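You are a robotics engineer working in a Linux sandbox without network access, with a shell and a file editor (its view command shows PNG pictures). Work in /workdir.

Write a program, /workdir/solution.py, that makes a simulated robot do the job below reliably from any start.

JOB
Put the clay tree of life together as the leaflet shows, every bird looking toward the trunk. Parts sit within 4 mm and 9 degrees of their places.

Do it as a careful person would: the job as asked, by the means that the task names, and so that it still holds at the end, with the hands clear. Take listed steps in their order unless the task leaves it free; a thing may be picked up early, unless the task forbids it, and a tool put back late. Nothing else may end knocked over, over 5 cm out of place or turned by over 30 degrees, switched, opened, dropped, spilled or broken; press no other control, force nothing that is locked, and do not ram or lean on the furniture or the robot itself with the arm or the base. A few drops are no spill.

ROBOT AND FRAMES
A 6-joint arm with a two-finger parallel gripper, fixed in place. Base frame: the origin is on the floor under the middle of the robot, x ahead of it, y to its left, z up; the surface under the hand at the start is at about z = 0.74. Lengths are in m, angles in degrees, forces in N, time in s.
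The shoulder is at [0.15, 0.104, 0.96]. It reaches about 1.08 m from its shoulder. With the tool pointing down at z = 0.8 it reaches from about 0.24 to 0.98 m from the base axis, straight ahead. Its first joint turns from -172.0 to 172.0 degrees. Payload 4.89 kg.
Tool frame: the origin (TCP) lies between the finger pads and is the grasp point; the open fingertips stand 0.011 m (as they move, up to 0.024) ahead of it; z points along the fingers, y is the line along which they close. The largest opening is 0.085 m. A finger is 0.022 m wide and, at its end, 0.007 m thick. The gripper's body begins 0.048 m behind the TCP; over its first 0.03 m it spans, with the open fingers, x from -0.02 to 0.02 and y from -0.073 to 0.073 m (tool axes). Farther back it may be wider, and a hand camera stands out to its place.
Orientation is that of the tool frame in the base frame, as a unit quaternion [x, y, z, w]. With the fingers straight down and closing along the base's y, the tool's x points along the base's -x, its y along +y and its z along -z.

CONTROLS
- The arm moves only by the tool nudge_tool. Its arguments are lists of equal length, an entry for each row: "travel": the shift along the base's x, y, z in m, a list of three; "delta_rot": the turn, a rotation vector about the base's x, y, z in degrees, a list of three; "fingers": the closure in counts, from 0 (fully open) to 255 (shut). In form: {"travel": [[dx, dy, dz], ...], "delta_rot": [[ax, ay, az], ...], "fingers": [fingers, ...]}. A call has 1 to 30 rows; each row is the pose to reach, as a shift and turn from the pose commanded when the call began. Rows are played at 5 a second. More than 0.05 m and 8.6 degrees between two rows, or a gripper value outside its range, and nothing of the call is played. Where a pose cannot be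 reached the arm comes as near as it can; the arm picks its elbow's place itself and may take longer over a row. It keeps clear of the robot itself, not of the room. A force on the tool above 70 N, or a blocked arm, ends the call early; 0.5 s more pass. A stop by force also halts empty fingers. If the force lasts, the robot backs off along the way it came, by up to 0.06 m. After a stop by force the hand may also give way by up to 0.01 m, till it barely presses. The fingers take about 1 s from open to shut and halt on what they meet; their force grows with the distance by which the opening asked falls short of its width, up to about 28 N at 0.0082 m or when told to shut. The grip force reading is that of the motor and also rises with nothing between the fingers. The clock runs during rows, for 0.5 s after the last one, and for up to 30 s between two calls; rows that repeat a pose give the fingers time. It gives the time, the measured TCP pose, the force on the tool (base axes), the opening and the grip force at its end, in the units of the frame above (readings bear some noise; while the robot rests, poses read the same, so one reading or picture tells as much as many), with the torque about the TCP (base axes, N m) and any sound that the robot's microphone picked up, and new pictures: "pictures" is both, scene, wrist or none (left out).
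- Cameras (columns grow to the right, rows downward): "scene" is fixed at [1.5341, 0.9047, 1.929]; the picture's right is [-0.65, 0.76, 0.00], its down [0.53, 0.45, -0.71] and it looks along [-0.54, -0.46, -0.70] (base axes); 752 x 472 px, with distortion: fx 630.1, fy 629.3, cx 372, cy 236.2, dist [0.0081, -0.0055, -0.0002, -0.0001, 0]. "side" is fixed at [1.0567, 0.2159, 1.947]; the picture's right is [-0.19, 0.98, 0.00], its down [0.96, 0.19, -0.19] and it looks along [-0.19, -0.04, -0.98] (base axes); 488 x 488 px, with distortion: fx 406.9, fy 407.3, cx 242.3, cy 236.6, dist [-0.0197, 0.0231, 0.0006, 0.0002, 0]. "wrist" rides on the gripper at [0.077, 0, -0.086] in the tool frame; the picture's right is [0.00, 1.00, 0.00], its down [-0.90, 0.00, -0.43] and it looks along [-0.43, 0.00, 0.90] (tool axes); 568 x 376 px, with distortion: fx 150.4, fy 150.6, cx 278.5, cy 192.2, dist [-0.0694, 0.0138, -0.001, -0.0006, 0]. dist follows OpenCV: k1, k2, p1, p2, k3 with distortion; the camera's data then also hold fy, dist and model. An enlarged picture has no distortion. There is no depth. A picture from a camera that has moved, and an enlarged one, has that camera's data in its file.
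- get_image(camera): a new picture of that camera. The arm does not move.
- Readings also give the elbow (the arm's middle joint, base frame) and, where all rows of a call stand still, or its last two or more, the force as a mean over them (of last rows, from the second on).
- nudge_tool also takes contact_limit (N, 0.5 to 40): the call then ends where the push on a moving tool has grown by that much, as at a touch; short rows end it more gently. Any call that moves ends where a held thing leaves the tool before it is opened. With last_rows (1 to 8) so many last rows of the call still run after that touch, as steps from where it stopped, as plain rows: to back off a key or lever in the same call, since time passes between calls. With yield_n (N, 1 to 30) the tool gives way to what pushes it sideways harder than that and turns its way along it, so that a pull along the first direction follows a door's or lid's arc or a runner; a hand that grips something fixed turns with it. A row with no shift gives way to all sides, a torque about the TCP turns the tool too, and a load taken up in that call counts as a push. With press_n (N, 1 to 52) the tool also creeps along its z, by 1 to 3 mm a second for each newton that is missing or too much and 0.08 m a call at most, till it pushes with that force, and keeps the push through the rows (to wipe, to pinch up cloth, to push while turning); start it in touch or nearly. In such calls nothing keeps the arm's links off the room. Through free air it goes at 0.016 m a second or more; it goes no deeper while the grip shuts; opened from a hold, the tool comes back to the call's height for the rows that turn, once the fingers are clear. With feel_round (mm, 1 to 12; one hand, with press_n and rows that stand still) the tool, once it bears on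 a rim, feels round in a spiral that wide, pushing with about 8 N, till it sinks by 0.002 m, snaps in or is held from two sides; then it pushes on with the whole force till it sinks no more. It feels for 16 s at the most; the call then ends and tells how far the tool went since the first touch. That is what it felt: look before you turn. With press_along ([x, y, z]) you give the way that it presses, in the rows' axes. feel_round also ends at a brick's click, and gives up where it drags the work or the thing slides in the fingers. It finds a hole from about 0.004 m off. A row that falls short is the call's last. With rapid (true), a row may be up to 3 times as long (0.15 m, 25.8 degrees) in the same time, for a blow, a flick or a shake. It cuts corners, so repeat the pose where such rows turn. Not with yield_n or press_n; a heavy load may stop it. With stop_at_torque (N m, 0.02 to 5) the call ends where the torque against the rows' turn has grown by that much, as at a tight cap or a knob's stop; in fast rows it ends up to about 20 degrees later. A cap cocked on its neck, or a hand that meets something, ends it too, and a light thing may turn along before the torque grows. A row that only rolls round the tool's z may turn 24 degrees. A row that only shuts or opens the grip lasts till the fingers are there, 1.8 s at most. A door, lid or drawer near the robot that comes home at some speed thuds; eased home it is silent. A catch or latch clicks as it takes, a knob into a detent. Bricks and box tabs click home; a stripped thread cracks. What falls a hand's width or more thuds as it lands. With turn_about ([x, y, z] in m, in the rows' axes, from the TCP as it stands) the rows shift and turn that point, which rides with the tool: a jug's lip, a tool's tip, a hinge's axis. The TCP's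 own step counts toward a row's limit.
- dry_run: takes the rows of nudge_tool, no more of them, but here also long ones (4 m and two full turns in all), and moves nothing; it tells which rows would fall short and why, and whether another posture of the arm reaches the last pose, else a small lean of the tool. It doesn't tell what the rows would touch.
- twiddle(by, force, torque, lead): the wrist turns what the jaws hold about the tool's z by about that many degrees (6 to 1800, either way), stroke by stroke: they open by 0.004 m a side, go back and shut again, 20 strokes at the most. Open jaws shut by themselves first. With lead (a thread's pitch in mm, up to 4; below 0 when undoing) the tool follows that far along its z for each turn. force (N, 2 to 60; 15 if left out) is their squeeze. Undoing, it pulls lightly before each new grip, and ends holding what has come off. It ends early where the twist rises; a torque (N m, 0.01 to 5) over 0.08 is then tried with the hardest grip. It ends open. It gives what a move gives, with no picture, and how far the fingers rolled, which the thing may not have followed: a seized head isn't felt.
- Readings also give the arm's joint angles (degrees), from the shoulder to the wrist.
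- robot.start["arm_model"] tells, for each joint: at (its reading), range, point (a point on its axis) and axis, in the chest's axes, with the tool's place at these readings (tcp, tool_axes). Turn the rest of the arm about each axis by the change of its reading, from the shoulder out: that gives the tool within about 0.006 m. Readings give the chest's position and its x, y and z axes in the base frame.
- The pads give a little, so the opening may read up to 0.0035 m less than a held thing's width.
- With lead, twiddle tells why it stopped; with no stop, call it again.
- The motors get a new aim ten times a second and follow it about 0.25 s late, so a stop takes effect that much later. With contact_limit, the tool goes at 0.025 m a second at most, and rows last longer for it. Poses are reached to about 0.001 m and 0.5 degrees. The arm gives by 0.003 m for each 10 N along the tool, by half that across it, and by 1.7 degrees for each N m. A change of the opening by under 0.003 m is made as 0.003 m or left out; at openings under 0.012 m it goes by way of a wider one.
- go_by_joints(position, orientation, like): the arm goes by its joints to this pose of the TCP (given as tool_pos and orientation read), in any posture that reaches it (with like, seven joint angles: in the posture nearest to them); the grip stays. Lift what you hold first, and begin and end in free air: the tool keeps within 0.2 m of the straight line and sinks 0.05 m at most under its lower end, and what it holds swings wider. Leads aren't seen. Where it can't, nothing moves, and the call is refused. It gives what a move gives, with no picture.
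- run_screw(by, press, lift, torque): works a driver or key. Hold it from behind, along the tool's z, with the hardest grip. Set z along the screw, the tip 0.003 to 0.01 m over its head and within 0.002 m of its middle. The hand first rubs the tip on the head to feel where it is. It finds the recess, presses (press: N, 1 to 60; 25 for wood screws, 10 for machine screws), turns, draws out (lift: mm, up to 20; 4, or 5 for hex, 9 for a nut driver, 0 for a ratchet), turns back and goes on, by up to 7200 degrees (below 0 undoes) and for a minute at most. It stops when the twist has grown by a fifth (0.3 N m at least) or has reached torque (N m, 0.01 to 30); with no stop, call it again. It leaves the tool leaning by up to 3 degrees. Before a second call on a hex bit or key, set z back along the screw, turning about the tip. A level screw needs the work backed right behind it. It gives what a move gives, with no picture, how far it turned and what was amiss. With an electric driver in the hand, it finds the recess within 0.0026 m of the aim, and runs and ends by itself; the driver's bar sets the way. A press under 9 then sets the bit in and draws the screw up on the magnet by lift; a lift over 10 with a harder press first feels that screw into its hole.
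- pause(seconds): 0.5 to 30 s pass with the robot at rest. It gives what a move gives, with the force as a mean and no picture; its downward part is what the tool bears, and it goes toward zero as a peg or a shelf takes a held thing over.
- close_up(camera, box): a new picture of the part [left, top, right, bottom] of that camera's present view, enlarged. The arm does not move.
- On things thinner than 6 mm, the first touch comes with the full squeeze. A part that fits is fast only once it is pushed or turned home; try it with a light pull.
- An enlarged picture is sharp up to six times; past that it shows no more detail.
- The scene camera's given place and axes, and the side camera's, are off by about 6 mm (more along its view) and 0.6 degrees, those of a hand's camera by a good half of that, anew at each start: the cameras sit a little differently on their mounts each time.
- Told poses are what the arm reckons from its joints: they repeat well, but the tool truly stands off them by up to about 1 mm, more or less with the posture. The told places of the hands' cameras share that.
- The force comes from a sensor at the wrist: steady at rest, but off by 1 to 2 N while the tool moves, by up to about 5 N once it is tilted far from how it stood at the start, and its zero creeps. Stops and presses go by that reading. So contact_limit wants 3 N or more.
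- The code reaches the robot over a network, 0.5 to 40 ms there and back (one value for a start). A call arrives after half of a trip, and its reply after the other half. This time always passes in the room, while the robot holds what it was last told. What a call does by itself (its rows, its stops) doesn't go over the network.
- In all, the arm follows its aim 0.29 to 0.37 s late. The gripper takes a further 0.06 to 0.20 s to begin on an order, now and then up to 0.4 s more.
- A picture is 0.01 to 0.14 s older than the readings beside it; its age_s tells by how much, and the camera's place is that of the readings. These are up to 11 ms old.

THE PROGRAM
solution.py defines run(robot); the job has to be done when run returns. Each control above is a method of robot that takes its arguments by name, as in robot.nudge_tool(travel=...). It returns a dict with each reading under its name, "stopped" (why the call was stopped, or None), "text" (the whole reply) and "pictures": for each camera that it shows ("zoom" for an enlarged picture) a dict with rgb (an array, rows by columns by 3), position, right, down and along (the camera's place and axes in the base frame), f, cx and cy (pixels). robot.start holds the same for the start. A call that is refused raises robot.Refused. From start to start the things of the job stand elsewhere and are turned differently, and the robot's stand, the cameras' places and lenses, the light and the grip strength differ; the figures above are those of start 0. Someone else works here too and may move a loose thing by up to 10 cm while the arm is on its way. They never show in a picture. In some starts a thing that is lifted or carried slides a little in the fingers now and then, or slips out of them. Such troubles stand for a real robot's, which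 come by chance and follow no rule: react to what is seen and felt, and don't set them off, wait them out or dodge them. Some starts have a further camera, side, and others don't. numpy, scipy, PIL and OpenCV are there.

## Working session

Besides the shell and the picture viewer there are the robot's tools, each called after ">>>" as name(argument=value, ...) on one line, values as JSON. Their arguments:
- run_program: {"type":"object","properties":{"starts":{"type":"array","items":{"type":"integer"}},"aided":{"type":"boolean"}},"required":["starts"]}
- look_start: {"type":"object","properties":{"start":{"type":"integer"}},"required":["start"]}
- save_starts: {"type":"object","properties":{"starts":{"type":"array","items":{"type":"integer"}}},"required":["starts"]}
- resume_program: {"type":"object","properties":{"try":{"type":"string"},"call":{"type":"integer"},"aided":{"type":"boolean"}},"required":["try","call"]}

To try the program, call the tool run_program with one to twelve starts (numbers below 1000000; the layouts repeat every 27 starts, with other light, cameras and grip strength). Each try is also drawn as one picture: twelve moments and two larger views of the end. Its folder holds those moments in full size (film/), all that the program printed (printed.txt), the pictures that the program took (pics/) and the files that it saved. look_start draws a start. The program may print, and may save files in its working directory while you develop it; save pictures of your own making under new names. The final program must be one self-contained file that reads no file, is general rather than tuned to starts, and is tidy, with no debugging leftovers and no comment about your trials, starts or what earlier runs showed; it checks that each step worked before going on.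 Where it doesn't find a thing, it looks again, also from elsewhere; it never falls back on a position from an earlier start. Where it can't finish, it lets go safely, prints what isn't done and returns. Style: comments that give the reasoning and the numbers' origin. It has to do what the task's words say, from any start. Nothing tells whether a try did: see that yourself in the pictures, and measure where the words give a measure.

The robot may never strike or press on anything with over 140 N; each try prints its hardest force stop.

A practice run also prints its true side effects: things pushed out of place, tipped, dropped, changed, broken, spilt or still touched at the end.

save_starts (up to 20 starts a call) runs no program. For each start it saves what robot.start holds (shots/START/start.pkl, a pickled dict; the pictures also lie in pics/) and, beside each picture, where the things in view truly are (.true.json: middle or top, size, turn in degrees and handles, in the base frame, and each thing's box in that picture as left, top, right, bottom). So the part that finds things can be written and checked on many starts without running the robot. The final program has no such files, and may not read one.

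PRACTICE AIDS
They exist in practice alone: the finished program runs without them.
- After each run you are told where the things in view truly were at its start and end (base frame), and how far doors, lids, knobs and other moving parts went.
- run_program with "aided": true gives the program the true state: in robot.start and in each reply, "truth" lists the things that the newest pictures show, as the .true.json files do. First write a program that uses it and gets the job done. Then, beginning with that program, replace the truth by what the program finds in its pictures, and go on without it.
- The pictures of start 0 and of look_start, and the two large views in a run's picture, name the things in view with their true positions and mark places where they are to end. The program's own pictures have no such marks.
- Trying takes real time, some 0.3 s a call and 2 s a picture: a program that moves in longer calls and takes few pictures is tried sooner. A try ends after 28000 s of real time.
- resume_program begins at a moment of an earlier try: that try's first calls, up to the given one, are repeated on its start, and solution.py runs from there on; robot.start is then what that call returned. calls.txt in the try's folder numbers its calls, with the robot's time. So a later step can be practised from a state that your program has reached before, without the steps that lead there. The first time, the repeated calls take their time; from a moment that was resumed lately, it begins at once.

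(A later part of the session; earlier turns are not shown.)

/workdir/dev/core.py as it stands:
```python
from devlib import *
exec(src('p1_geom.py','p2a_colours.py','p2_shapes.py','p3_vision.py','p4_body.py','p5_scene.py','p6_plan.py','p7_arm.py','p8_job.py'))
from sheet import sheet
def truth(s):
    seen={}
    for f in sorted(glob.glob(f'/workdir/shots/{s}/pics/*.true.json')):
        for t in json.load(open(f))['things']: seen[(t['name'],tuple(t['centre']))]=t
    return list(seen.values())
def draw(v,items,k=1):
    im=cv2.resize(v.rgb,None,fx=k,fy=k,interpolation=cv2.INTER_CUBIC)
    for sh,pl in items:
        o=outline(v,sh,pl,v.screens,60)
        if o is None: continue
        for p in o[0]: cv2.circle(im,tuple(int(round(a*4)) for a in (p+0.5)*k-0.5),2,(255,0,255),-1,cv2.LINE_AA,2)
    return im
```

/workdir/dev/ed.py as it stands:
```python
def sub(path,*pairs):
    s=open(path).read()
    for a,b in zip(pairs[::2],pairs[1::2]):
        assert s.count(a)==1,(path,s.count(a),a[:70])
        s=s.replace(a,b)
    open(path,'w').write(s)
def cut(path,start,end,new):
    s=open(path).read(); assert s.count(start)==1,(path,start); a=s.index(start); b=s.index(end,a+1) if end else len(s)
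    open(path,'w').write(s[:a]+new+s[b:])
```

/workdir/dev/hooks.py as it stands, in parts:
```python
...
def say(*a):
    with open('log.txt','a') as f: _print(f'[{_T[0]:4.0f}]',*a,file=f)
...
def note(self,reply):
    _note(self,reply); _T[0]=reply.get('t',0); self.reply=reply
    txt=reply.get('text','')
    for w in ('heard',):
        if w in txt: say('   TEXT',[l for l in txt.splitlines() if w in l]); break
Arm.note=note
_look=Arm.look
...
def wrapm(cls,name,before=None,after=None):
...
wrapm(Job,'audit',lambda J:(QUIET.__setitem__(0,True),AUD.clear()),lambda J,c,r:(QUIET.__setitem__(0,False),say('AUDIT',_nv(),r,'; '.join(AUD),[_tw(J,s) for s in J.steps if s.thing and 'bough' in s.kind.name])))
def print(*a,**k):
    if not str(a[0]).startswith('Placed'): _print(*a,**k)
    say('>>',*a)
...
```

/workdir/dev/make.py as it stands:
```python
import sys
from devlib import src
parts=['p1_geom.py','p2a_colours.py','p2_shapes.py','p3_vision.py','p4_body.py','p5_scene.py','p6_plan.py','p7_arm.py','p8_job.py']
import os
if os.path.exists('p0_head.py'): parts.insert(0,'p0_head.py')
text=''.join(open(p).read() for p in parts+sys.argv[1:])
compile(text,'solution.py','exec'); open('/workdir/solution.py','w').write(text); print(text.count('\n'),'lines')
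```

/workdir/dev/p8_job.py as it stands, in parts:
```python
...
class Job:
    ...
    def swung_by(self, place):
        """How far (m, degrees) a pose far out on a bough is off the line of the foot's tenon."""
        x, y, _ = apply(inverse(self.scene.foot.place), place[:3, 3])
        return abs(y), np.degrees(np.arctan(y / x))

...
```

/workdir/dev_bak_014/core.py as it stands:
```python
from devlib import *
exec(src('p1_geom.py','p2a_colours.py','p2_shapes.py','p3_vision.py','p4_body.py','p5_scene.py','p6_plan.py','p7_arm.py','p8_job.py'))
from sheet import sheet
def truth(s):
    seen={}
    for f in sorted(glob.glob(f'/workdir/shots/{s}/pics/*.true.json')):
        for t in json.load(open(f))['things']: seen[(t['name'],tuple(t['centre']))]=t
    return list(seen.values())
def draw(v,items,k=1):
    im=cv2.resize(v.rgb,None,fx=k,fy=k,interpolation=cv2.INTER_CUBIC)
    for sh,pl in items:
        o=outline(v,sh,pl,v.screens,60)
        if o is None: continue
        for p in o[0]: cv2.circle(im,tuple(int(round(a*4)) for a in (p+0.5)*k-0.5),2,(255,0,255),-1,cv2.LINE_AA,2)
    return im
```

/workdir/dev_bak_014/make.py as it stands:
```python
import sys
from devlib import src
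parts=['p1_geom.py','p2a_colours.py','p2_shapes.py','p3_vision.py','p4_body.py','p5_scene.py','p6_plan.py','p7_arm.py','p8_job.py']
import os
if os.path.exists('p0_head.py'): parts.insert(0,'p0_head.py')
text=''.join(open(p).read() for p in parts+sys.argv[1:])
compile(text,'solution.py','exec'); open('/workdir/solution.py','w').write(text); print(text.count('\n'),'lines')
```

```bash
cd /workdir/dev; python - <<'E'
from ed import *
sub('hooks.py',"""    for w in ('heard',):
        if w in txt: say('   TEXT',[l for l in txt.splitlines() if w in l]); break
""","""    ls=[l for l in txt.splitlines() if any(w in l for w in ('heard','leant on','out of reach','short'))]
    if ls: say('   TEXT',ls)
""","def print(*a,**k):","""wrapm(Job,'straighten',lambda J,s,g:s.lever>0.06 and J.swung_by(J.arm.tool@g),lambda J,c,r,s,g:c and say('   straighten',f'{c[0]*1000:.1f}mm {c[1]:.2f} -> {J.swung_by(J.arm.tool@g)[1]:.2f}',r or ''))
wrapm(Job,'true_up',None,lambda J,c,r:r and say('TRUE_UP',r))
def print(*a,**k):""")
E
python make.py hooks.py
```

```text
2274 lines
```

>>> run_program(starts=[2,3,10,11,13,32,33,34,28,36,35,31])

```text
start 2: the program ran to its end; ended at 1126 s after 603 calls; force stops 0; side effects: none; picture: runs/024_start2/film.png
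truly, at the start (base frame, m): tree foot middle [0.628, 0.275, 0.781], turned 90.0 degrees; short trunk piece middle [0.783, 0.078, 0.783], turned 23.0 degrees; long bough middle [0.546, 0.02, 0.775], turned 90.0 degrees; clay flower middle [0.791, 0.305, 0.774], turned 177.0 degrees; clay bird middle [0.746, 0.137, 0.772], turned -78.0 degrees; candle cup middle [0.871, 0.215, 0.754], turned 78.0 degrees; short candle middle [0.753, 0.23, 0.785], turned 90.0 degrees; clay flower middle [0.743, -0.089, 0.774], turned 71.0 degrees; clay bird middle [0.637, 0.005, 0.772], turned -110.0 degrees; candle cup middle [0.809, 0.378, 0.767], turned -159.0 degrees; short candle middle [0.753, 0.32, 0.785], turned 90.0 degrees; tall trunk piece middle [0.673, 0.112, 0.791], turned -158.0 degrees; short bough middle [0.572, 0.574, 0.775], turned -82.0 degrees; clay flower middle [0.802, 0.558, 0.774], turned -17.0 degrees; clay bird middle [0.659, 0.475, 0.772], turned 169.0 degrees; clay flower middle [0.771, 0.438, 0.774], turned -2.0 degrees
truly, at the end (base frame, m): tree foot middle [0.628, 0.275, 0.781], turned 90.0 degrees; short trunk piece middle [0.628, 0.275, 0.825], turned 90.0 degrees; long bough middle [0.628, 0.275, 0.862], turned 90.0 degrees; clay flower middle [0.628, 0.324, 0.885], turned 90.0 degrees; clay bird middle [0.628, 0.183, 0.883], turned 90.0 degrees; candle cup middle [0.627, 0.411, 0.878], turned -137.0 degrees; short candle middle [0.628, 0.14, 0.911], turned 101.0 degrees; clay flower middle [0.628, 0.227, 0.885], turned 90.0 degrees; clay bird middle [0.627, 0.368, 0.883], turned -90.0 degrees; candle cup middle [0.628, 0.14, 0.878], turned -101.0 degrees; short candle middle [0.627, 0.41, 0.911], turned 115.0 degrees; tall trunk piece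 middle [0.628, 0.275, 0.908], turned -88.0 degrees; short bough middle [0.628, 0.275, 0.954], turned -89.0 degrees; clay flower middle [0.627, 0.321, 0.977], turned 91.0 degrees; clay bird middle [0.626, 0.365, 0.975], turned -91.0 degrees; clay flower middle [0.629, 0.229, 0.977], turned 91.0 degrees
Looking again: the cup is no longer where it was.
Looking again: the foot was not found again.
Looking again: the foot was not found again.
Looking again: the foot was not found again.
The tree is complete.

start 3: the program ran to its end; ended at 903 s after 450 calls; force stops 0; side effects: none; picture: runs/024_start3/film.png
truly, at the start (base frame, m): tree foot middle [0.652, 0.228, 0.781], turned 174.0 degrees; short trunk piece middle [0.769, 0.04, 0.783], turned 3.0 degrees; long bough middle [0.546, -0.039, 0.775], turned 88.0 degrees; clay flower middle [0.609, 0.118, 0.774], turned -178.0 degrees; clay bird middle [0.789, -0.02, 0.772], turned 24.0 degrees; candle cup middle [0.811, 0.203, 0.767], turned -17.0 degrees; short candle middle [0.76, 0.164, 0.785], turned 88.0 degrees; clay flower middle [0.74, -0.146, 0.774], turned 77.0 degrees; clay bird middle [0.677, -0.14, 0.772], turned 76.0 degrees; candle cup middle [0.544, 0.414, 0.767], turned -143.0 degrees; short candle middle [0.762, 0.254, 0.785], turned 88.0 degrees; tall trunk piece middle [0.663, 0.064, 0.791], turned 74.0 degrees; short bough middle [0.541, 0.567, 0.775], turned 79.0 degrees; clay flower middle [0.811, 0.325, 0.774], turned 169.0 degrees; clay bird middle [0.797, 0.38, 0.772], turned -7.0 degrees; clay flower middle [0.708, 0.494, 0.774], turned -65.0 degrees
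truly, at the end (base frame, m): tree foot middle [0.652, 0.228, 0.781], turned 174.0 degrees; short trunk piece middle [0.651, 0.228, 0.825], turned -6.0 degrees; long bough middle [0.651, 0.229, 0.862], turned 174.0 degrees; clay flower middle [0.604, 0.234, 0.885], turned 174.0 degrees; clay bird middle [0.56, 0.239, 0.883], turned -7.0 degrees; candle cup middle [0.785, 0.213, 0.878], turned 171.0 degrees; short candle middle [0.785, 0.213, 0.911], turned -161.0 degrees; clay flower middle [0.699, 0.223, 0.885], turned 174.0 degrees; clay bird middle [0.743, 0.218, 0.883], turned 174.0 degrees; candle cup middle [0.517, 0.244, 0.878], turned -165.0 degrees; short candle middle [0.517, 0.244, 0.911], turned -147.0 degrees; tall trunk piece middle [0.651, 0.228, 0.908], turned 173.0 degrees; short bough middle [0.651, 0.228, 0.954], turned -7.0 degrees; clay flower middle [0.696, 0.223, 0.977], turned 173.0 degrees; clay bird middle [0.562, 0.239, 0.975], turned -7.0 degrees; clay flower middle [0.606, 0.234, 0.977], turned 173.0 degrees
Looking again: the cup is no longer where it was.
Looking again: there is no free way for the hand.
The tree is complete.

start 10: the program ran to its end; ended at 1033 s after 563 calls; force stops 0; side effects: none; picture: runs/024_start10/film.png
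truly, at the start (base frame, m): tree foot middle [0.678, 0.125, 0.781], turned 90.0 degrees; short trunk piece middle [0.814, 0.252, 0.783], turned 72.0 degrees; long bough middle [0.596, -0.13, 0.775], turned 90.0 degrees; clay flower middle [0.538, -0.107, 0.762], turned -2.0 degrees; clay bird middle [0.839, -0.092, 0.772], turned 63.0 degrees; candle cup middle [0.827, 0.306, 0.767], turned 0.0 degrees; short candle middle [0.803, 0.08, 0.785], turned 90.0 degrees; clay flower middle [0.765, -0.203, 0.774], turned -177.0 degrees; clay bird middle [0.77, -0.151, 0.772], turned 12.0 degrees; candle cup middle [0.801, 0.41, 0.767], turned 79.0 degrees; short candle middle [0.803, 0.17, 0.785], turned 90.0 degrees; tall trunk piece middle [0.75, 0.005, 0.791], turned -120.0 degrees; short bough middle [0.596, 0.35, 0.775], turned 90.0 degrees; clay flower middle [0.658, 0.376, 0.774], turned 36.0 degrees; clay bird middle [0.791, 0.365, 0.772], turned 168.0 degrees; clay flower middle [0.619, 0.491, 0.774], turned 76.0 degrees
truly, at the end (base frame, m): tree foot middle [0.678, 0.125, 0.781], turned 90.0 degrees; short trunk piece middle [0.678, 0.125, 0.825], turned 90.0 degrees; long bough middle [0.678, 0.124, 0.862], turned 90.0 degrees; clay flower middle [0.678, 0.172, 0.885], turned -90.0 degrees; clay bird middle [0.678, 0.216, 0.883], turned -90.0 degrees; candle cup middle [0.677, -0.011, 0.878], turned 42.0 degrees; short candle middle [0.803, 0.08, 0.785], turned 90.0 degrees; clay flower middle [0.678, 0.076, 0.885], turned -90.0 degrees; clay bird middle [0.677, 0.032, 0.883], turned 89.0 degrees; candle cup middle [0.679, 0.259, 0.878], turned -52.0 degrees; short candle middle [0.803, 0.17, 0.785], turned 90.0 degrees; tall trunk piece middle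 [0.678, 0.124, 0.908], turned -90.0 degrees; short bough middle [0.678, 0.124, 0.954], turned 90.0 degrees; clay flower middle [0.678, 0.078, 0.977], turned 90.0 degrees; clay bird middle [0.678, 0.214, 0.975], turned -90.0 degrees; clay flower middle [0.678, 0.17, 0.977], turned -90.0 degrees
Looking again: the cup does not sit right.
Looking again: the candle is no longer where it was.
Looking again: the candle is no longer where it was.
Looking again: the candle is no longer where it was.
Looking again: the candle is no longer where it was.
Looking again: the candle is no longer where it was.
Looking again: the candle is no longer where it was.
Stopped because the foot was not found again. Not placed: candle, candle.

start 11: the program ran to its end; ended at 854 s after 445 calls; force stops 0; side effects: none; picture: runs/024_start11/film.png
truly, at the start (base frame, m): tree foot middle [0.536, 0.434, 0.781], turned 136.0 degrees; short trunk piece middle [0.879, 0.335, 0.783], turned 172.0 degrees; long bough middle [0.663, 0.198, 0.775], turned 136.0 degrees; clay flower middle [0.77, 0.434, 0.774], turned 109.0 degrees; clay bird middle [0.749, 0.49, 0.772], turned -173.0 degrees; candle cup middle [0.685, 0.316, 0.767], turned -117.0 degrees; short candle middle [0.654, 0.493, 0.785], turned 136.0 degrees; clay flower middle [0.773, 0.247, 0.774], turned -151.0 degrees; clay bird middle [0.786, 0.17, 0.772], turned 46.0 degrees; candle cup middle [0.737, 0.38, 0.767], turned 148.0 degrees; short candle middle [0.589, 0.555, 0.785], turned 136.0 degrees; tall trunk piece middle [0.631, 0.582, 0.791], turned -105.0 degrees; short bough middle [0.332, 0.506, 0.775], turned 154.0 degrees; clay flower middle [0.487, 0.548, 0.774], turned -47.0 degrees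; clay bird middle [0.57, 0.622, 0.772], turned -60.0 degrees; clay flower middle [0.194, 0.67, 0.774], turned 61.0 degrees
truly, at the end (base frame, m): tree foot middle [0.536, 0.434, 0.781], turned 136.0 degrees; short trunk piece middle [0.535, 0.434, 0.825], turned 137.0 degrees; long bough middle [0.536, 0.434, 0.862], turned 137.0 degrees; clay flower middle [0.57, 0.401, 0.885], turned 137.0 degrees; clay bird middle [0.469, 0.497, 0.883], turned -43.0 degrees; candle cup middle [0.634, 0.341, 0.878], turned -86.0 degrees; short candle middle [0.633, 0.341, 0.911], turned 98.0 degrees; clay flower middle [0.501, 0.467, 0.885], turned 137.0 degrees; clay bird middle [0.603, 0.371, 0.883], turned 136.0 degrees; candle cup middle [0.438, 0.527, 0.878], turned 135.0 degrees; short candle middle [0.437, 0.527, 0.911], turned -144.0 degrees; tall trunk piece middle [0.535, 0.434, 0.908], turned -43.0 degrees; short bough middle [0.535, 0.434, 0.954], turned 136.0 degrees; clay flower middle [0.568, 0.402, 0.977], turned -44.0 degrees; clay bird middle [0.47, 0.497, 0.975], turned -44.0 degrees; clay flower middle [0.502, 0.466, 0.977], turned -44.0 degrees
The tree is complete.

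start 13: the program ran to its end; ended at 835 s after 412 calls; force stops 0; side effects: none; picture: runs/024_start13/film.png
truly, at the start (base frame, m): tree foot middle [0.628, 0.225, 0.781], turned 90.0 degrees; short trunk piece middle [0.653, 0.051, 0.783], turned -113.0 degrees; long bough middle [0.546, -0.03, 0.775], turned 90.0 degrees; clay flower middle [0.798, 0.01, 0.774], turned 0.0 degrees; clay bird middle [0.847, 0.158, 0.76], turned 74.0 degrees; candle cup middle [0.774, 0.112, 0.767], turned 66.0 degrees; short candle middle [0.753, 0.18, 0.785], turned 90.0 degrees; clay flower middle [0.66, -0.131, 0.774], turned -41.0 degrees; clay bird middle [0.747, -0.059, 0.772], turned -126.0 degrees; candle cup middle [0.831, 0.241, 0.767], turned 25.0 degrees; short candle middle [0.753, 0.27, 0.785], turned 90.0 degrees; tall trunk piece middle [0.527, 0.398, 0.791], turned 97.0 degrees; short bough middle [0.654, 0.667, 0.768], turned 10.0 degrees; clay flower middle [0.783, 0.366, 0.774], turned 73.0 degrees; clay bird middle [0.588, 0.42, 0.772], turned 175.0 degrees; clay flower middle [0.685, 0.515, 0.774], turned 167.0 degrees
truly, at the end (base frame, m): tree foot middle [0.628, 0.225, 0.781], turned 90.0 degrees; short trunk piece middle [0.628, 0.225, 0.825], turned -90.0 degrees; long bough middle [0.629, 0.225, 0.862], turned 90.0 degrees; clay flower middle [0.628, 0.177, 0.885], turned 90.0 degrees; clay bird middle [0.629, 0.317, 0.883], turned -90.0 degrees; candle cup middle [0.628, 0.09, 0.878], turned 119.0 degrees; short candle middle [0.628, 0.09, 0.911], turned 107.0 degrees; clay flower middle [0.629, 0.273, 0.885], turned -91.0 degrees; clay bird middle [0.628, 0.133, 0.883], turned 90.0 degrees; candle cup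 middle [0.629, 0.36, 0.878], turned -67.0 degrees; short candle middle [0.629, 0.361, 0.911], turned 122.0 degrees; tall trunk piece middle [0.628, 0.225, 0.908], turned 89.0 degrees; short bough middle [0.628, 0.225, 0.954], turned 89.0 degrees; clay flower middle [0.628, 0.179, 0.977], turned 89.0 degrees; clay bird middle [0.629, 0.315, 0.975], turned -91.0 degrees; clay flower middle [0.628, 0.271, 0.977], turned 90.0 degrees
The tree is complete.

start 32: the program ran to its end; ended at 773 s after 407 calls; force stops 0; side effects: none; picture: runs/024_start32/film.png
truly, at the start (base frame, m): tree foot middle [0.692, 0.237, 0.781], turned 91.0 degrees; short trunk piece middle [0.726, -0.012, 0.783], turned 78.0 degrees; long bough middle [0.612, -0.019, 0.775], turned 91.0 degrees; clay flower middle [0.867, 0.019, 0.774], turned -45.0 degrees; clay bird middle [0.795, -0.027, 0.772], turned 55.0 degrees; candle cup middle [0.861, -0.075, 0.767], turned -55.0 degrees; short candle middle [0.817, 0.193, 0.785], turned 91.0 degrees; clay flower middle [0.676, -0.048, 0.774], turned 81.0 degrees; clay bird middle [0.683, -0.099, 0.772], turned 151.0 degrees; candle cup middle [0.84, 0.103, 0.767], turned 171.0 degrees; short candle middle [0.816, 0.283, 0.785], turned 91.0 degrees; tall trunk piece middle [0.797, 0.584, 0.791], turned 62.0 degrees; short bough middle [0.608, 0.461, 0.775], turned 91.0 degrees; clay flower middle [0.873, 0.211, 0.774], turned -39.0 degrees; clay bird middle [0.713, 0.422, 0.772], turned 145.0 degrees; clay flower middle [0.882, 0.309, 0.774], turned -96.0 degrees
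truly, at the end (base frame, m): tree foot middle [0.692, 0.237, 0.781], turned 91.0 degrees; short trunk piece middle [0.692, 0.237, 0.825], turned 91.0 degrees; long bough middle [0.692, 0.236, 0.862], turned 91.0 degrees; clay flower middle [0.691, 0.285, 0.885], turned -89.0 degrees; clay bird middle [0.694, 0.144, 0.883], turned 91.0 degrees; candle cup middle [0.689, 0.372, 0.878], turned -112.0 degrees; short candle middle [0.694, 0.101, 0.911], turned 109.0 degrees; clay flower middle [0.693, 0.189, 0.885], turned 91.0 degrees; clay bird middle [0.69, 0.328, 0.883], turned -89.0 degrees; candle cup middle [0.695, 0.101, 0.878], turned -82.0 degrees; short candle middle [0.689, 0.372, 0.911], turned 122.0 degrees; tall trunk piece middle [0.692, 0.236, 0.908], turned 91.0 degrees; short bough middle [0.692, 0.236, 0.954], turned 91.0 degrees; clay flower middle [0.691, 0.282, 0.977], turned -89.0 degrees; clay bird middle [0.69, 0.326, 0.975], turned -89.0 degrees; clay flower middle [0.692, 0.191, 0.977], turned -89.0 degrees
The tree is complete.

start 33: the program ran to its end; ended at 773 s after 414 calls; force stops 0; side effects: none; picture: runs/024_start33/film.png
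truly, at the start (base frame, m): tree foot middle [0.631, 0.305, 0.781], turned 91.0 degrees; short trunk piece middle [0.791, 0.22, 0.783], turned 169.0 degrees; long bough middle [0.555, 0.048, 0.775], turned 91.0 degrees; clay flower middle [0.641, 0.078, 0.774], turned -95.0 degrees; clay bird middle [0.816, 0.165, 0.772], turned 45.0 degrees; candle cup middle [0.781, 0.097, 0.767], turned -8.0 degrees; short candle middle [0.757, 0.262, 0.785], turned 91.0 degrees; clay flower middle [0.789, 0.007, 0.774], turned -31.0 degrees; clay bird middle [0.637, -0.06, 0.772], turned 98.0 degrees; candle cup middle [0.725, 0.501, 0.767], turned -99.0 degrees; short candle middle [0.755, 0.352, 0.785], turned 91.0 degrees; tall trunk piece middle [0.737, 0.661, 0.791], turned -11.0 degrees; short bough middle [0.642, 0.633, 0.775], turned 85.0 degrees; clay flower middle [0.822, 0.326, 0.774], turned -153.0 degrees; clay bird middle [0.539, 0.672, 0.772], turned 61.0 degrees; clay flower middle [0.59, 0.569, 0.774], turned 87.0 degrees
truly, at the end (base frame, m): tree foot middle [0.631, 0.305, 0.781], turned 91.0 degrees; short trunk piece middle [0.631, 0.305, 0.825], turned 91.0 degrees; long bough middle [0.631, 0.305, 0.862], turned 91.0 degrees; clay flower middle [0.632, 0.257, 0.885], turned -89.0 degrees; clay bird middle [0.633, 0.213, 0.883], turned 91.0 degrees; candle cup middle [0.634, 0.17, 0.878], turned 65.0 degrees; short candle middle [0.634, 0.17, 0.911], turned 142.0 degrees; clay flower middle [0.629, 0.353, 0.885], turned -89.0 degrees; clay bird middle [0.628, 0.397, 0.883], turned -89.0 degrees; candle cup middle [0.628, 0.44, 0.878], turned 154.0 degrees; short candle middle [0.628, 0.44, 0.911], turned 135.0 degrees; tall trunk piece middle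 [0.63, 0.305, 0.908], turned -89.0 degrees; short bough middle [0.63, 0.305, 0.954], turned 92.0 degrees; clay flower middle [0.632, 0.259, 0.977], turned -88.0 degrees; clay bird middle [0.633, 0.215, 0.975], turned 92.0 degrees; clay flower middle [0.629, 0.351, 0.977], turned 92.0 degrees
The tree is complete.

start 34: the program ran to its end; ended at 803 s after 407 calls; force stops 0; side effects: none; picture: runs/024_start34/film.png
truly, at the start (base frame, m): tree foot middle [0.635, 0.13, 0.781], turned 89.0 degrees; short trunk piece middle [0.711, -0.133, 0.783], turned 5.0 degrees; long bough middle [0.549, -0.123, 0.775], turned 89.0 degrees; clay flower middle [0.598, -0.091, 0.774], turned 1.0 degrees; clay bird middle [0.804, -0.155, 0.772], turned 127.0 degrees; candle cup middle [0.799, 0.058, 0.767], turned -148.0 degrees; short candle middle [0.759, 0.083, 0.785], turned 89.0 degrees; clay flower middle [0.594, -0.185, 0.774], turned -180.0 degrees; clay bird middle [0.648, -0.195, 0.772], turned 105.0 degrees; candle cup middle [0.795, 0.268, 0.767], turned 113.0 degrees; short candle middle [0.761, 0.173, 0.785], turned 89.0 degrees; tall trunk piece middle [0.816, 0.155, 0.791], turned -23.0 degrees; short bough middle [0.557, 0.357, 0.775], turned 89.0 degrees; clay flower middle [0.515, 0.237, 0.774], turned 91.0 degrees; clay bird middle [0.525, 0.119, 0.772], turned -85.0 degrees; clay flower middle [0.732, 0.44, 0.774], turned 177.0 degrees
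truly, at the end (base frame, m): tree foot middle [0.635, 0.13, 0.781], turned 89.0 degrees; short trunk piece middle [0.636, 0.13, 0.825], turned 89.0 degrees; long bough middle [0.636, 0.131, 0.862], turned 89.0 degrees; clay flower middle [0.635, 0.083, 0.885], turned 89.0 degrees; clay bird middle [0.638, 0.223, 0.883], turned -91.0 degrees; candle cup middle [0.639, 0.266, 0.878], turned 103.0 degrees; short candle middle [0.633, -0.004, 0.911], turned 113.0 degrees; clay flower middle [0.637, 0.179, 0.885], turned 89.0 degrees; clay bird middle [0.634, 0.038, 0.883], turned 89.0 degrees; candle cup middle [0.633, -0.004, 0.878], turned 174.0 degrees; short candle middle [0.639, 0.266, 0.911], turned 117.0 degrees; tall trunk piece middle [0.636, 0.13, 0.908], turned -91.0 degrees; short bough middle [0.636, 0.13, 0.954], turned 89.0 degrees; clay flower middle [0.635, 0.085, 0.977], turned 89.0 degrees; clay bird middle [0.639, 0.22, 0.975], turned -91.0 degrees; clay flower middle [0.638, 0.176, 0.977], turned 89.0 degrees
The tree is complete.

start 28: the program ran to its end; ended at 829 s after 430 calls; force stops 0; side effects: none; picture: runs/024_start28/film.png
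truly, at the start (base frame, m): tree foot middle [0.635, 0.123, 0.781], turned 89.0 degrees; short trunk piece middle [0.68, 0.292, 0.783], turned -60.0 degrees; long bough middle [0.55, -0.131, 0.775], turned 89.0 degrees; clay flower middle [0.829, 0.028, 0.774], turned -77.0 degrees; clay bird middle [0.791, -0.022, 0.772], turned 97.0 degrees; candle cup middle [0.783, -0.131, 0.767], turned 104.0 degrees; short candle middle [0.76, 0.076, 0.785], turned 89.0 degrees; clay flower middle [0.769, -0.206, 0.774], turned -120.0 degrees; clay bird middle [0.62, -0.219, 0.772], turned 31.0 degrees; candle cup middle [0.632, 0.0, 0.767], turned -78.0 degrees; short candle middle [0.761, 0.166, 0.785], turned 89.0 degrees; tall trunk piece middle [0.609, 0.378, 0.791], turned 168.0 degrees; short bough middle [0.557, 0.349, 0.775], turned 89.0 degrees; clay flower middle [0.784, 0.342, 0.774], turned 125.0 degrees; clay bird middle [0.532, 0.183, 0.772], turned 1.0 degrees; clay flower middle [0.773, 0.413, 0.774], turned 157.0 degrees
truly, at the end (base frame, m): tree foot middle [0.635, 0.123, 0.781], turned 89.0 degrees; short trunk piece middle [0.636, 0.123, 0.825], turned -91.0 degrees; long bough middle [0.635, 0.123, 0.862], turned 89.0 degrees; clay flower middle [0.636, 0.172, 0.885], turned -91.0 degrees; clay bird middle [0.637, 0.216, 0.883], turned -91.0 degrees; candle cup middle [0.638, 0.259, 0.878], turned 155.0 degrees; short candle middle [0.633, -0.012, 0.911], turned 85.0 degrees; clay flower middle [0.634, 0.076, 0.885], turned -91.0 degrees; clay bird middle [0.634, 0.031, 0.883], turned 89.0 degrees; candle cup middle [0.633, -0.012, 0.878], turned 13.0 degrees; short candle middle [0.638, 0.259, 0.911], turned 138.0 degrees; tall trunk piece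 middle [0.635, 0.124, 0.908], turned 89.0 degrees; short bough middle [0.635, 0.123, 0.954], turned 89.0 degrees; clay flower middle [0.635, 0.078, 0.977], turned 89.0 degrees; clay bird middle [0.634, 0.033, 0.975], turned 89.0 degrees; clay flower middle [0.636, 0.169, 0.977], turned 89.0 degrees
Looking again: the cup is no longer where it was.
The tree is complete.

start 36: the program ran to its end; ended at 1107 s after 593 calls; force stops 0; side effects: none; picture: runs/024_start36/film.png
truly, at the start (base frame, m): tree foot middle [0.635, 0.238, 0.781], turned 91.0 degrees; short trunk piece middle [0.643, 0.113, 0.783], turned 91.0 degrees; long bough middle [0.559, -0.019, 0.775], turned 91.0 degrees; clay flower middle [0.766, 0.076, 0.774], turned -136.0 degrees; clay bird middle [0.755, -0.002, 0.772], turned -31.0 degrees; candle cup middle [0.701, 0.083, 0.767], turned 42.0 degrees; short candle middle [0.761, 0.196, 0.785], turned 91.0 degrees; clay flower middle [0.771, -0.073, 0.774], turned 172.0 degrees; clay bird middle [0.635, -0.091, 0.772], turned 110.0 degrees; candle cup middle [0.739, 0.525, 0.767], turned 89.0 degrees; short candle middle [0.759, 0.286, 0.785], turned 91.0 degrees; tall trunk piece middle [0.533, 0.198, 0.791], turned -96.0 degrees; short bough middle [0.547, 0.461, 0.775], turned 91.0 degrees; clay flower middle [0.815, 0.167, 0.774], turned -66.0 degrees; clay bird middle [0.749, 0.578, 0.772], turned -38.0 degrees; clay flower middle [0.621, 0.542, 0.774], turned 80.0 degrees
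truly, at the end (base frame, m): tree foot middle [0.635, 0.238, 0.781], turned 91.0 degrees; short trunk piece middle [0.635, 0.238, 0.825], turned -89.0 degrees; long bough middle [0.635, 0.239, 0.862], turned 91.0 degrees; clay flower middle [0.635, 0.287, 0.885], turned -90.0 degrees; clay bird middle [0.636, 0.147, 0.883], turned 90.0 degrees; candle cup middle [0.636, 0.104, 0.878], turned 131.0 degrees; short candle middle [0.636, 0.104, 0.911], turned 109.0 degrees; clay flower middle [0.636, 0.191, 0.885], turned -90.0 degrees; clay bird middle [0.635, 0.331, 0.883], turned -89.0 degrees; candle cup middle [0.634, 0.374, 0.878], turned -34.0 degrees; short candle middle [0.634, 0.374, 0.911], turned 109.0 degrees; tall trunk piece middle [0.635, 0.238, 0.908], turned -90.0 degrees; short bough middle [0.635, 0.238, 0.954], turned 90.0 degrees; clay flower middle [0.635, 0.192, 0.977], turned -90.0 degrees; clay bird middle [0.634, 0.329, 0.975], turned -90.0 degrees; clay flower middle [0.635, 0.285, 0.977], turned -90.0 degrees
Looking again: the short trunk is not in the fingers as it should be.
The tree is complete.

start 35: the program ran to its end; ended at 812 s after 408 calls; force stops 0; side effects: none; picture: runs/024_start35/film.png
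truly, at the start (base frame, m): tree foot middle [0.741, 0.181, 0.781], turned 91.0 degrees; short trunk piece middle [0.76, 0.015, 0.783], turned 143.0 degrees; long bough middle [0.663, -0.076, 0.775], turned 91.0 degrees; clay flower middle [0.924, -0.004, 0.774], turned 146.0 degrees; clay bird middle [0.858, -0.069, 0.772], turned 70.0 degrees; candle cup middle [0.625, 0.218, 0.767], turned -30.0 degrees; short candle middle [0.866, 0.137, 0.785], turned 91.0 degrees; clay flower middle [0.777, -0.105, 0.774], turned -144.0 degrees; clay bird middle [0.833, -0.144, 0.772], turned -65.0 degrees; candle cup middle [0.877, 0.35, 0.767], turned -12.0 degrees; short candle middle [0.865, 0.227, 0.785], turned 91.0 degrees; tall trunk piece middle [0.937, 0.202, 0.791], turned 160.0 degrees; short bough middle [0.649, 0.505, 0.775], turned 178.0 degrees; clay flower middle [0.897, 0.413, 0.774], turned 109.0 degrees; clay bird middle [0.921, 0.295, 0.772], turned 136.0 degrees; clay flower middle [0.731, 0.312, 0.774], turned 134.0 degrees
truly, at the end (base frame, m): tree foot middle [0.741, 0.181, 0.781], turned 91.0 degrees; short trunk piece middle [0.74, 0.181, 0.825], turned 91.0 degrees; long bough middle [0.741, 0.181, 0.862], turned 91.0 degrees; clay flower middle [0.739, 0.229, 0.885], turned 91.0 degrees; clay bird middle [0.742, 0.088, 0.883], turned 91.0 degrees; candle cup middle [0.738, 0.315, 0.878], turned -115.0 degrees; short candle middle [0.866, 0.137, 0.785], turned 91.0 degrees; clay flower middle [0.741, 0.133, 0.885], turned -89.0 degrees; clay bird middle [0.739, 0.273, 0.883], turned -89.0 degrees; candle cup middle [0.743, 0.046, 0.878], turned 42.0 degrees; short candle middle [0.865, 0.227, 0.785], turned 91.0 degrees; tall trunk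 piece middle [0.741, 0.181, 0.908], turned 91.0 degrees; short bough middle [0.741, 0.181, 0.954], turned 91.0 degrees; clay flower middle [0.897, 0.413, 0.774], turned 109.0 degrees; clay bird middle [0.726, -0.139, 0.772], turned 120.0 degrees; clay flower middle [0.741, 0.227, 0.977], turned 91.0 degrees
Looking again: what looked like the candle is not.
Looking again: a move was stopped: stopped in row 8: the held thing left the tool; the commanded pose is now the measured one.
Stopped because the orange flower cannot be taken. Not placed: orange flower, white bird, white bird, sun, candle, candle.

start 31: the program ran to its end; ended at 1078 s after 532 calls; force stops 0; side effects: none; picture: runs/024_start31/film.png
truly, at the start (base frame, m): tree foot middle [0.628, 0.226, 0.781], turned 91.0 degrees; short trunk piece middle [0.814, 0.348, 0.783], turned -42.0 degrees; long bough middle [0.55, -0.03, 0.775], turned 91.0 degrees; clay flower middle [0.794, -0.076, 0.774], turned -101.0 degrees; clay bird middle [0.785, 0.141, 0.772], turned -114.0 degrees; candle cup middle [0.656, 0.007, 0.767], turned -136.0 degrees; short candle middle [0.753, 0.183, 0.785], turned 91.0 degrees; clay flower middle [0.601, -0.056, 0.774], turned 118.0 degrees; clay bird middle [0.747, -0.087, 0.772], turned 59.0 degrees; candle cup middle [0.667, 0.092, 0.767], turned -73.0 degrees; short candle middle [0.752, 0.273, 0.785], turned 91.0 degrees; tall trunk piece middle [0.521, 0.36, 0.791], turned -166.0 degrees; short bough middle [0.786, 0.511, 0.775], turned -98.0 degrees; clay flower middle [0.683, 0.696, 0.748], turned -174.0 degrees; clay bird middle [0.629, 0.35, 0.772], turned -73.0 degrees; clay flower middle [0.615, 0.569, 0.774], turned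 32.0 degrees
truly, at the end (base frame, m): tree foot middle [0.628, 0.226, 0.781], turned 91.0 degrees; short trunk piece middle [0.627, 0.226, 0.825], turned -89.0 degrees; long bough middle [0.627, 0.226, 0.862], turned 90.0 degrees; clay flower middle [0.628, 0.178, 0.885], turned -90.0 degrees; clay bird middle [0.627, 0.318, 0.883], turned -90.0 degrees; candle cup middle [0.628, 0.091, 0.878], turned -64.0 degrees; short candle middle [0.628, 0.091, 0.911], turned 117.0 degrees; clay flower middle [0.627, 0.274, 0.885], turned 90.0 degrees; clay bird middle [0.628, 0.134, 0.883], turned 90.0 degrees; candle cup middle [0.627, 0.362, 0.878], turned -164.0 degrees; short candle middle [0.627, 0.362, 0.911], turned 112.0 degrees; tall trunk piece middle [0.627, 0.227, 0.908], turned -90.0 degrees; short bough middle [0.627, 0.226, 0.954], turned -90.0 degrees; clay flower middle [0.627, 0.272, 0.977], turned -89.0 degrees; clay bird middle [0.627, 0.317, 0.975], turned -90.0 degrees; clay flower middle [0.628, 0.18, 0.977], turned 91.0 degrees
The tree is complete.
```

```bash
cd /workdir/runs; grep -n -B6 -A12 "cup does not sit" 024_start10/log.txt | cut -c1-260; echo ....; grep -A40 "Placed the sun" 024_start10/log.txt | cut -c1-250
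```

```text
70-[ 381]    load v51 (-0.4,0.0,-0.0)(0.0,-0.0,0.1) 0.89/489 0.89/492 0.89/490 w 27.9
71-[ 381]    refit long bough v51 0.90/194 seat moved (-0.6,-1.8,0.0)(0.0,0.0,0.2) twist -0.4
72-[ 390]    feel from (-0.1,0.2,14.9) to (0.1,0.0,0.4) F(-0.1,-0.8,-0.2) 
73-[ 390]    is_on v52 True gap -0.6 0.79/107 0.15/161
74-[ 390]    straighten 0.2mm 0.10 -> 0.10 
75-[ 394]    refit cup v53 0.90/528 moved (-0.2,-4.0,0.6)(0.1,-0.1,-3.7) off (-0.4,-4.1,-0.0)(0.0,-0.0,-3.4) twist -3.8
76:[ 394] >> Looking again: the cup does not sit right.
77-[ 418] AUDIT v59 [] pink flow 0.97/471 0.6mm 0.6d; pink flow 0.98/499 0.4mm 0.7d; blue bird 0.83/426 1.0mm 0.5d; blue bird 0.80/484 0.7mm 1.0d; cup 0.88/709 1.0mm 1.4d ['twist 1.4']
78-[ 418] survey v59  MISSING []
79-[ 418] TAKE cup at (0.803,0.408,0.768) tilt 0 cost 0.1 az 0 pitch 0 w 28 manner 0 way 90 to (0.677,0.259,0.864)
80-[ 431]    confirm v60 (0.3,2.1,-0.3)(-0.1,-0.1,5.6) [1.36] 
81-[ 441]    shut 27.5 F(0.4,-0.7,0.5)
82-[ 441]    near v61 0.94/555 (0.1,0.0,-0.2)(-0.1,-0.1,-0.1)
83-[ 451]    load v62 (-0.1,0.0,-0.0)(-0.3,0.2,-0.8) 0.66/495 0.68/496 0.65/495 w 27.5
84-[ 451]    refit long bough v62 0.78/187 seat moved (0.1,-1.5,-0.1)(0.0,-0.0,0.2) twist 1.6
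85-[ 459]    feel from (-0.2,-0.2,15.6) to (-0.2,1.0,6.0) F(0.3,0.2,1.1) stopped in row 15: the force on the tool changed by as much 
86-[ 463]    load v63 (-0.0,-0.1,-0.0)(-0.1,0.1,-0.4) 0.61/495 0.60/497 0.61/496 w 27.5
87-[ 463]    refit long bough v63 0.78/198 seat moved (-0.1,0.7,-0.0)(-0.0,-0.0,-0.4) twist 1.2
88-[ 478]    feel from (-0.3,0.3,15.5) to (0.1,-0.0,0.4) F(0.2,0.4,1.1) 
....
[ 775] >> Placed the sun.
[ 775] TAKE candle at (0.805,0.076,0.786) tilt 5 cost 0.5 az 135 pitch -10 w 14 manner 0 way 90 to (0.676,-0.011,0.879)
[ 786]    confirm v98 (-0.0,0.0,0.0)(-0.0,0.0,0.0) [0.62] the candle is no longer where it was
[ 786] >> Looking again: the candle is no longer where it was.
[ 812] AUDIT v104 [] pink flow 0.97/324 0.5mm 0.6d; pink flow 0.95/304 0.5mm 0.3d; blue bird 0.79/303 0.7mm 0.2d; blue bird 0.80/269 0.4mm 0.4d; cup 0.97/459 0.4mm 1.4d; orange fl 0.92/445 0.2mm 0.5d; orange fl 0.95/407 0.5mm 0.5d; white bir 0.75/406
[ 812] survey v104 candle(0.803,0.077,0.786)0? MISSING []
[ 831] inspect v106 candle (0.2,2.9,-0.1)(0.7,-0.3,27.2) tilt 1 
[ 831] TAKE candle at (0.804,0.080,0.786) tilt 1 cost 0.5 az 60 pitch -10 w 14 manner 0 way 90 to (0.676,-0.011,0.879)
[ 836]    confirm v107 (-0.0,0.0,0.0)(0.0,0.0,0.0) [0.59] the candle is no longer where it was
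[ 836] >> Looking again: the candle is no longer where it was.
[ 860] AUDIT v113 [] pink flow 0.97/323 0.7mm 0.5d; pink flow 0.96/302 0.7mm 0.2d; blue bird 0.80/308 0.8mm 0.3d; blue bird 0.83/269 0.6mm 0.3d; cup 0.97/458 0.7mm 1.7d; orange fl 0.93/440 0.3mm 0.5d; orange fl 0.94/409 0.4mm 0.4d; white bir 0.77/405
[ 860] survey v113 candle(0.803,0.077,0.786)1? MISSING []
[ 879] inspect v115 candle (1.8,2.4,-0.1)(0.4,-0.8,3.0) tilt 0 
[ 879] TAKE candle at (0.803,0.080,0.786) tilt 0 cost 0.4 az 45 pitch -10 w 14 manner 0 way 90 to (0.676,-0.011,0.879)
[ 884]    confirm v116 (0.0,0.0,0.0)(-0.0,-0.0,0.0) [0.53] the candle is no longer where it was
[ 884] >> Looking again: the candle is no longer where it was.
[ 908] AUDIT v122 [] pink flow 0.98/331 0.3mm 0.3d; pink flow 0.96/308 0.3mm 0.1d; blue bird 0.81/307 0.3mm 0.3d; blue bird 0.81/269 0.4mm 0.3d; cup 0.96/459 0.5mm 1.5d; orange fl 0.94/444 0.2mm 0.4d; orange fl 0.97/411 0.5mm 0.5d; white bir 0.79/409
[ 908] survey v122  MISSING []
[ 908] TAKE candle at (0.805,0.077,0.786) tilt 0 cost 0.4 az 15 pitch -10 w 14 manner 0 way 90 to (0.676,-0.011,0.879)
[ 919]    confirm v123 (0.0,0.0,0.0)(-0.0,0.0,-0.0) [0.57] the candle is no longer where it was
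[ 919] >> Looking again: the candle is no longer where it was.
[ 943] AUDIT v129 [] pink flow 0.99/319 0.6mm 0.8d; pink flow 0.97/302 0.4mm 0.2d; blue bird 0.77/307 0.8mm 0.1d; blue bird 0.83/265 0.3mm 0.5d; cup 0.95/461 0.7mm 1.9d; orange fl 0.85/440 0.3mm 1.2d; orange fl 0.92/402 0.4mm 0.5d; white bir 0.71/406
[ 943] survey v129 candle(0.804,0.077,0.786)2? MISSING []
[ 963] inspect v131 candle (-1.9,2.2,0.1)(-0.2,2.1,0.7) tilt 0 
[ 963] TAKE candle at (0.804,0.079,0.786) tilt 0 cost 0.4 az 90 pitch -10 w 14 manner 0 way 90 to (0.676,-0.011,0.879)
[ 969]    confirm v132 (0.0,0.0,0.0)(0.0,0.0,-0.0) [0.37] the candle is no longer where it was
[ 969] >> Looking again: the candle is no longer where it was.
[ 993] AUDIT v138 [] pink flow 0.99/326 0.8mm 0.6d; pink flow 0.95/301 1.0mm 0.3d; blue bird 0.81/304 0.9mm 0.3d; blue bird 0.82/268 0.8mm 0.3d; cup 0.96/449 1.1mm 1.3d; orange fl 0.94/447 0.4mm 0.4d; orange fl 0.93/396 0.5mm 0.7d; white bir 0.73/411
[ 993] survey v138 candle(0.803,0.077,0.786)1? MISSING []
[1013] inspect v140 candle (1.3,3.5,-0.0)(1.3,-0.7,8.2) tilt 1 
[1013] TAKE candle at (0.804,0.080,0.786) tilt 1 cost 0.4 az 45 pitch -10 w 14 manner 0 way 90 to (0.676,-0.011,0.879)
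[1018]    confirm v141 (-0.0,0.0,0.0)(-0.0,-0.0,-0.0) [0.6] the candle is no longer where it was
[1018] >> Looking again: the candle is no longer where it was.
[1030] follow_tree v145 (0.6787,0.1244,0.7527) 89.4
[1030] >> Stopped because the foot was not found again. Not placed: candle, candle.
[1033] cpu 152.4684499
```

```bash
cd /workdir/runs; grep -B5 -A14 "cup is no longer" 024_start2/log.txt | cut -c1-250; grep -h "TEXT" 024_*/log.txt | cut -c1-200
```

```text
[ 420]    refit blue bird v57 0.98/456 moved (-0.0,0.0,0.4)(-0.0,0.0,-0.0) off (-0.1,0.0,0.0)(0.0,-0.0,-0.2) twist 0.6
[ 420] >> Placed the blue bird.
[ 420] TAKE cup at (0.808,0.381,0.767) tilt 0 cost 0.1 az 60 pitch 0 w 28 manner 0 way 90 to (0.631,0.141,0.863)
[ 426]    confirm v58 (2.4,-1.1,-0.2)(0.1,0.0,-6.0) [1.27] 
[ 432]    near v59 0.00/556 (-0.1,0.1,0.0)(-0.0,-0.0,0.0)
[ 435] >> Looking again: the cup is no longer where it was.
[ 447] follow_tree v63 (0.6268,0.2754,0.7521) 90.6
[ 447] >> Looking again: the foot was not found again.
[ 458] follow_tree v67 (0.6268,0.2754,0.7521) 90.6
[ 458] >> Looking again: the foot was not found again.
[ 469] follow_tree v71 (0.6268,0.2754,0.7521) 90.6
[ 469] >> Looking again: the foot was not found again.
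[ 491] AUDIT v77 [] pink flow 0.98/494 0.2mm 0.5d; pink flow 0.99/479 0.3mm 0.6d; blue bird 0.81/472 0.4mm 0.2d; blue bird 0.87/428 0.4mm 1.1d ['twist 0.7']
[ 491] survey v77  MISSING []
[ 491] TAKE cup at (0.758,0.408,0.767) tilt 0 cost 0.1 az 0 pitch 0 w 28 manner 0 way 90 to (0.629,0.141,0.863)
[ 503]    confirm v78 (0.2,-2.5,-0.3)(0.1,-0.0,-8.3) [1.31] 
[ 514]    shut 27.5 F(0.1,-0.8,0.8)
[ 514]    near v79 0.93/556 (0.1,-0.1,-0.3)(0.0,-0.0,0.2)
[ 520]    load v80 (-0.2,0.2,-0.0)(-0.1,-0.1,0.7) 0.91/494 0.90/493 0.91/492 w 27.5
[ 520]    refit long bough v80 0.96/186 seat moved (0.2,1.4,0.0)(0.0,0.0,-0.4) twist 0.3
```

```bash
cd /workdir/dev; export OMP_NUM_THREADS=1 OPENBLAS_NUM_THREADS=1; cat rv.py t_audit.py; python rv.py 3 024_start10:98,107,116,123,132,141
```

```text
from core import *
class RV(View):
    def __init__(s,d):
        s.rgb=cv2.imdecode(d['rgb'],1); s.f=d['f']; s.centre=d['centre']; s.told=d['told']; s.camera=d['camera']; s.hand=d['hand']; s.grey=d['grey']
        s.size=np.array(s.rgb.shape[1::-1]); s.screens=[(hand_shape(round(d['width']/MM)),s.hand)]; s.d=d
    def scene(s):
        sc=Scene(s.d['board']); sc.leaflet=s.d['leaflet']; sc.things=[Thing(KINDS[k],p) for k,p,_ in s.d['things']]
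        for t,(_,_,on) in zip(sc.things,s.d['things']): t.slot=True if on else None
        if s.d['held']: s.held=sc.things[s.d['held'][2]]; s.held.place=s.hand@s.d['held'][1]
        return sc
_c={}
def rv(run,n):
    if run not in _c: _c[run]=pickle.load(open(sorted(glob.glob(f'/workdir/runs/{run}*'),key=len)[0]+'/views.pkl','rb'))
    return RV(_c[run]['views'][n])
def over(v,k=1):
    im=cv2.resize(v.rgb,None,fx=k,fy=k,interpolation=cv2.INTER_CUBIC); sc=v.scene(); sh=sc.shapes()
    for i,(s,p) in enumerate(sh):
        if s is LEAFLET: continue
        o=outline(v,s,p,v.screens+sh[:i]+sh[i+1:],60)
        if o is None: continue
        for q in o[0]: cv2.circle(im,tuple(int(round(a*4)) for a in (q+0.5)*k-0.5),2,(255,0,255),-1,cv2.LINE_AA,2)
    return im
if __name__=='__main__':
    L=[]
    for a in sys.argv[2:]:
        run,ns=a.split(':')
        for n in ns.split(','):
            raw=n.endswith('r'); v=rv(run,int(n.rstrip('r'))); L.append(dict(rgb=v.rgb if raw else over(v),name=f'{run} v{n} t={v.d["t"]:.0f}'))
    sheet(L,'/tmp/m.png',int(sys.argv[1]),crop=False)
from rv import *
import types
def job_from(v):
    J=Job.__new__(Job); sc=v.scene(); J.scene=sc; J.root=Slot('foot',None,0,0,0); J.steps=leaflet_steps(J.root)
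    for t in sc.things: t.place=pose(t.place[:3,3],Rotation.from_matrix(t.place[:3,:3]).as_matrix())
    J.register(J.root,sc.foot)
    for s,i in zip(J.steps,v.d['slots']):
        if i is not None: J.register(s,sc.things[i])
    return J
if __name__=='__main__':
  for a in sys.argv[1:]:
    run,n=a.split(':'); n=int(n); vs=[rv(run,n-1),rv(run,n)]; J=job_from(vs[0]); J.views_of_tree=lambda:vs
    print(a,[s.kind.name for s in J.audit()],J.due() and J.due().kind.name)
    sc=J.scene
    for s in J.steps:
        t=s.thing
        if t and not any(o.parent is s and o.thing for o in J.steps):
            f=fit(t.shape,t.place,vs,sc.shapes(t),(4,2,1),info=trust(2,2)); off=inverse(s.seat())@f.place
            cl=[Clues(v,sc.screens()) for v in vs]
            def mer(p): return fit(t.shape,p,vs,sc.shapes(t),(2,),info=trust(1,2)).agreement+colour_match(t.shape,p,cl,1.5*MM)[0]/2
            print(f'   {t.kind.name:14s} {f.agreement:.2f}/{f.count} {np.linalg.norm(off[:3,3])*1000:.1f}mm {angle(off[:3,2],Z):.1f}d  merit {mer(t.place):.2f}  elsewhere',*[f'{mer(t.place@pose(d)):.2f}' for d in ((0,0.03,0),(0,-0.03,0),(0,0,0.012),(0,0,0.005))])
```

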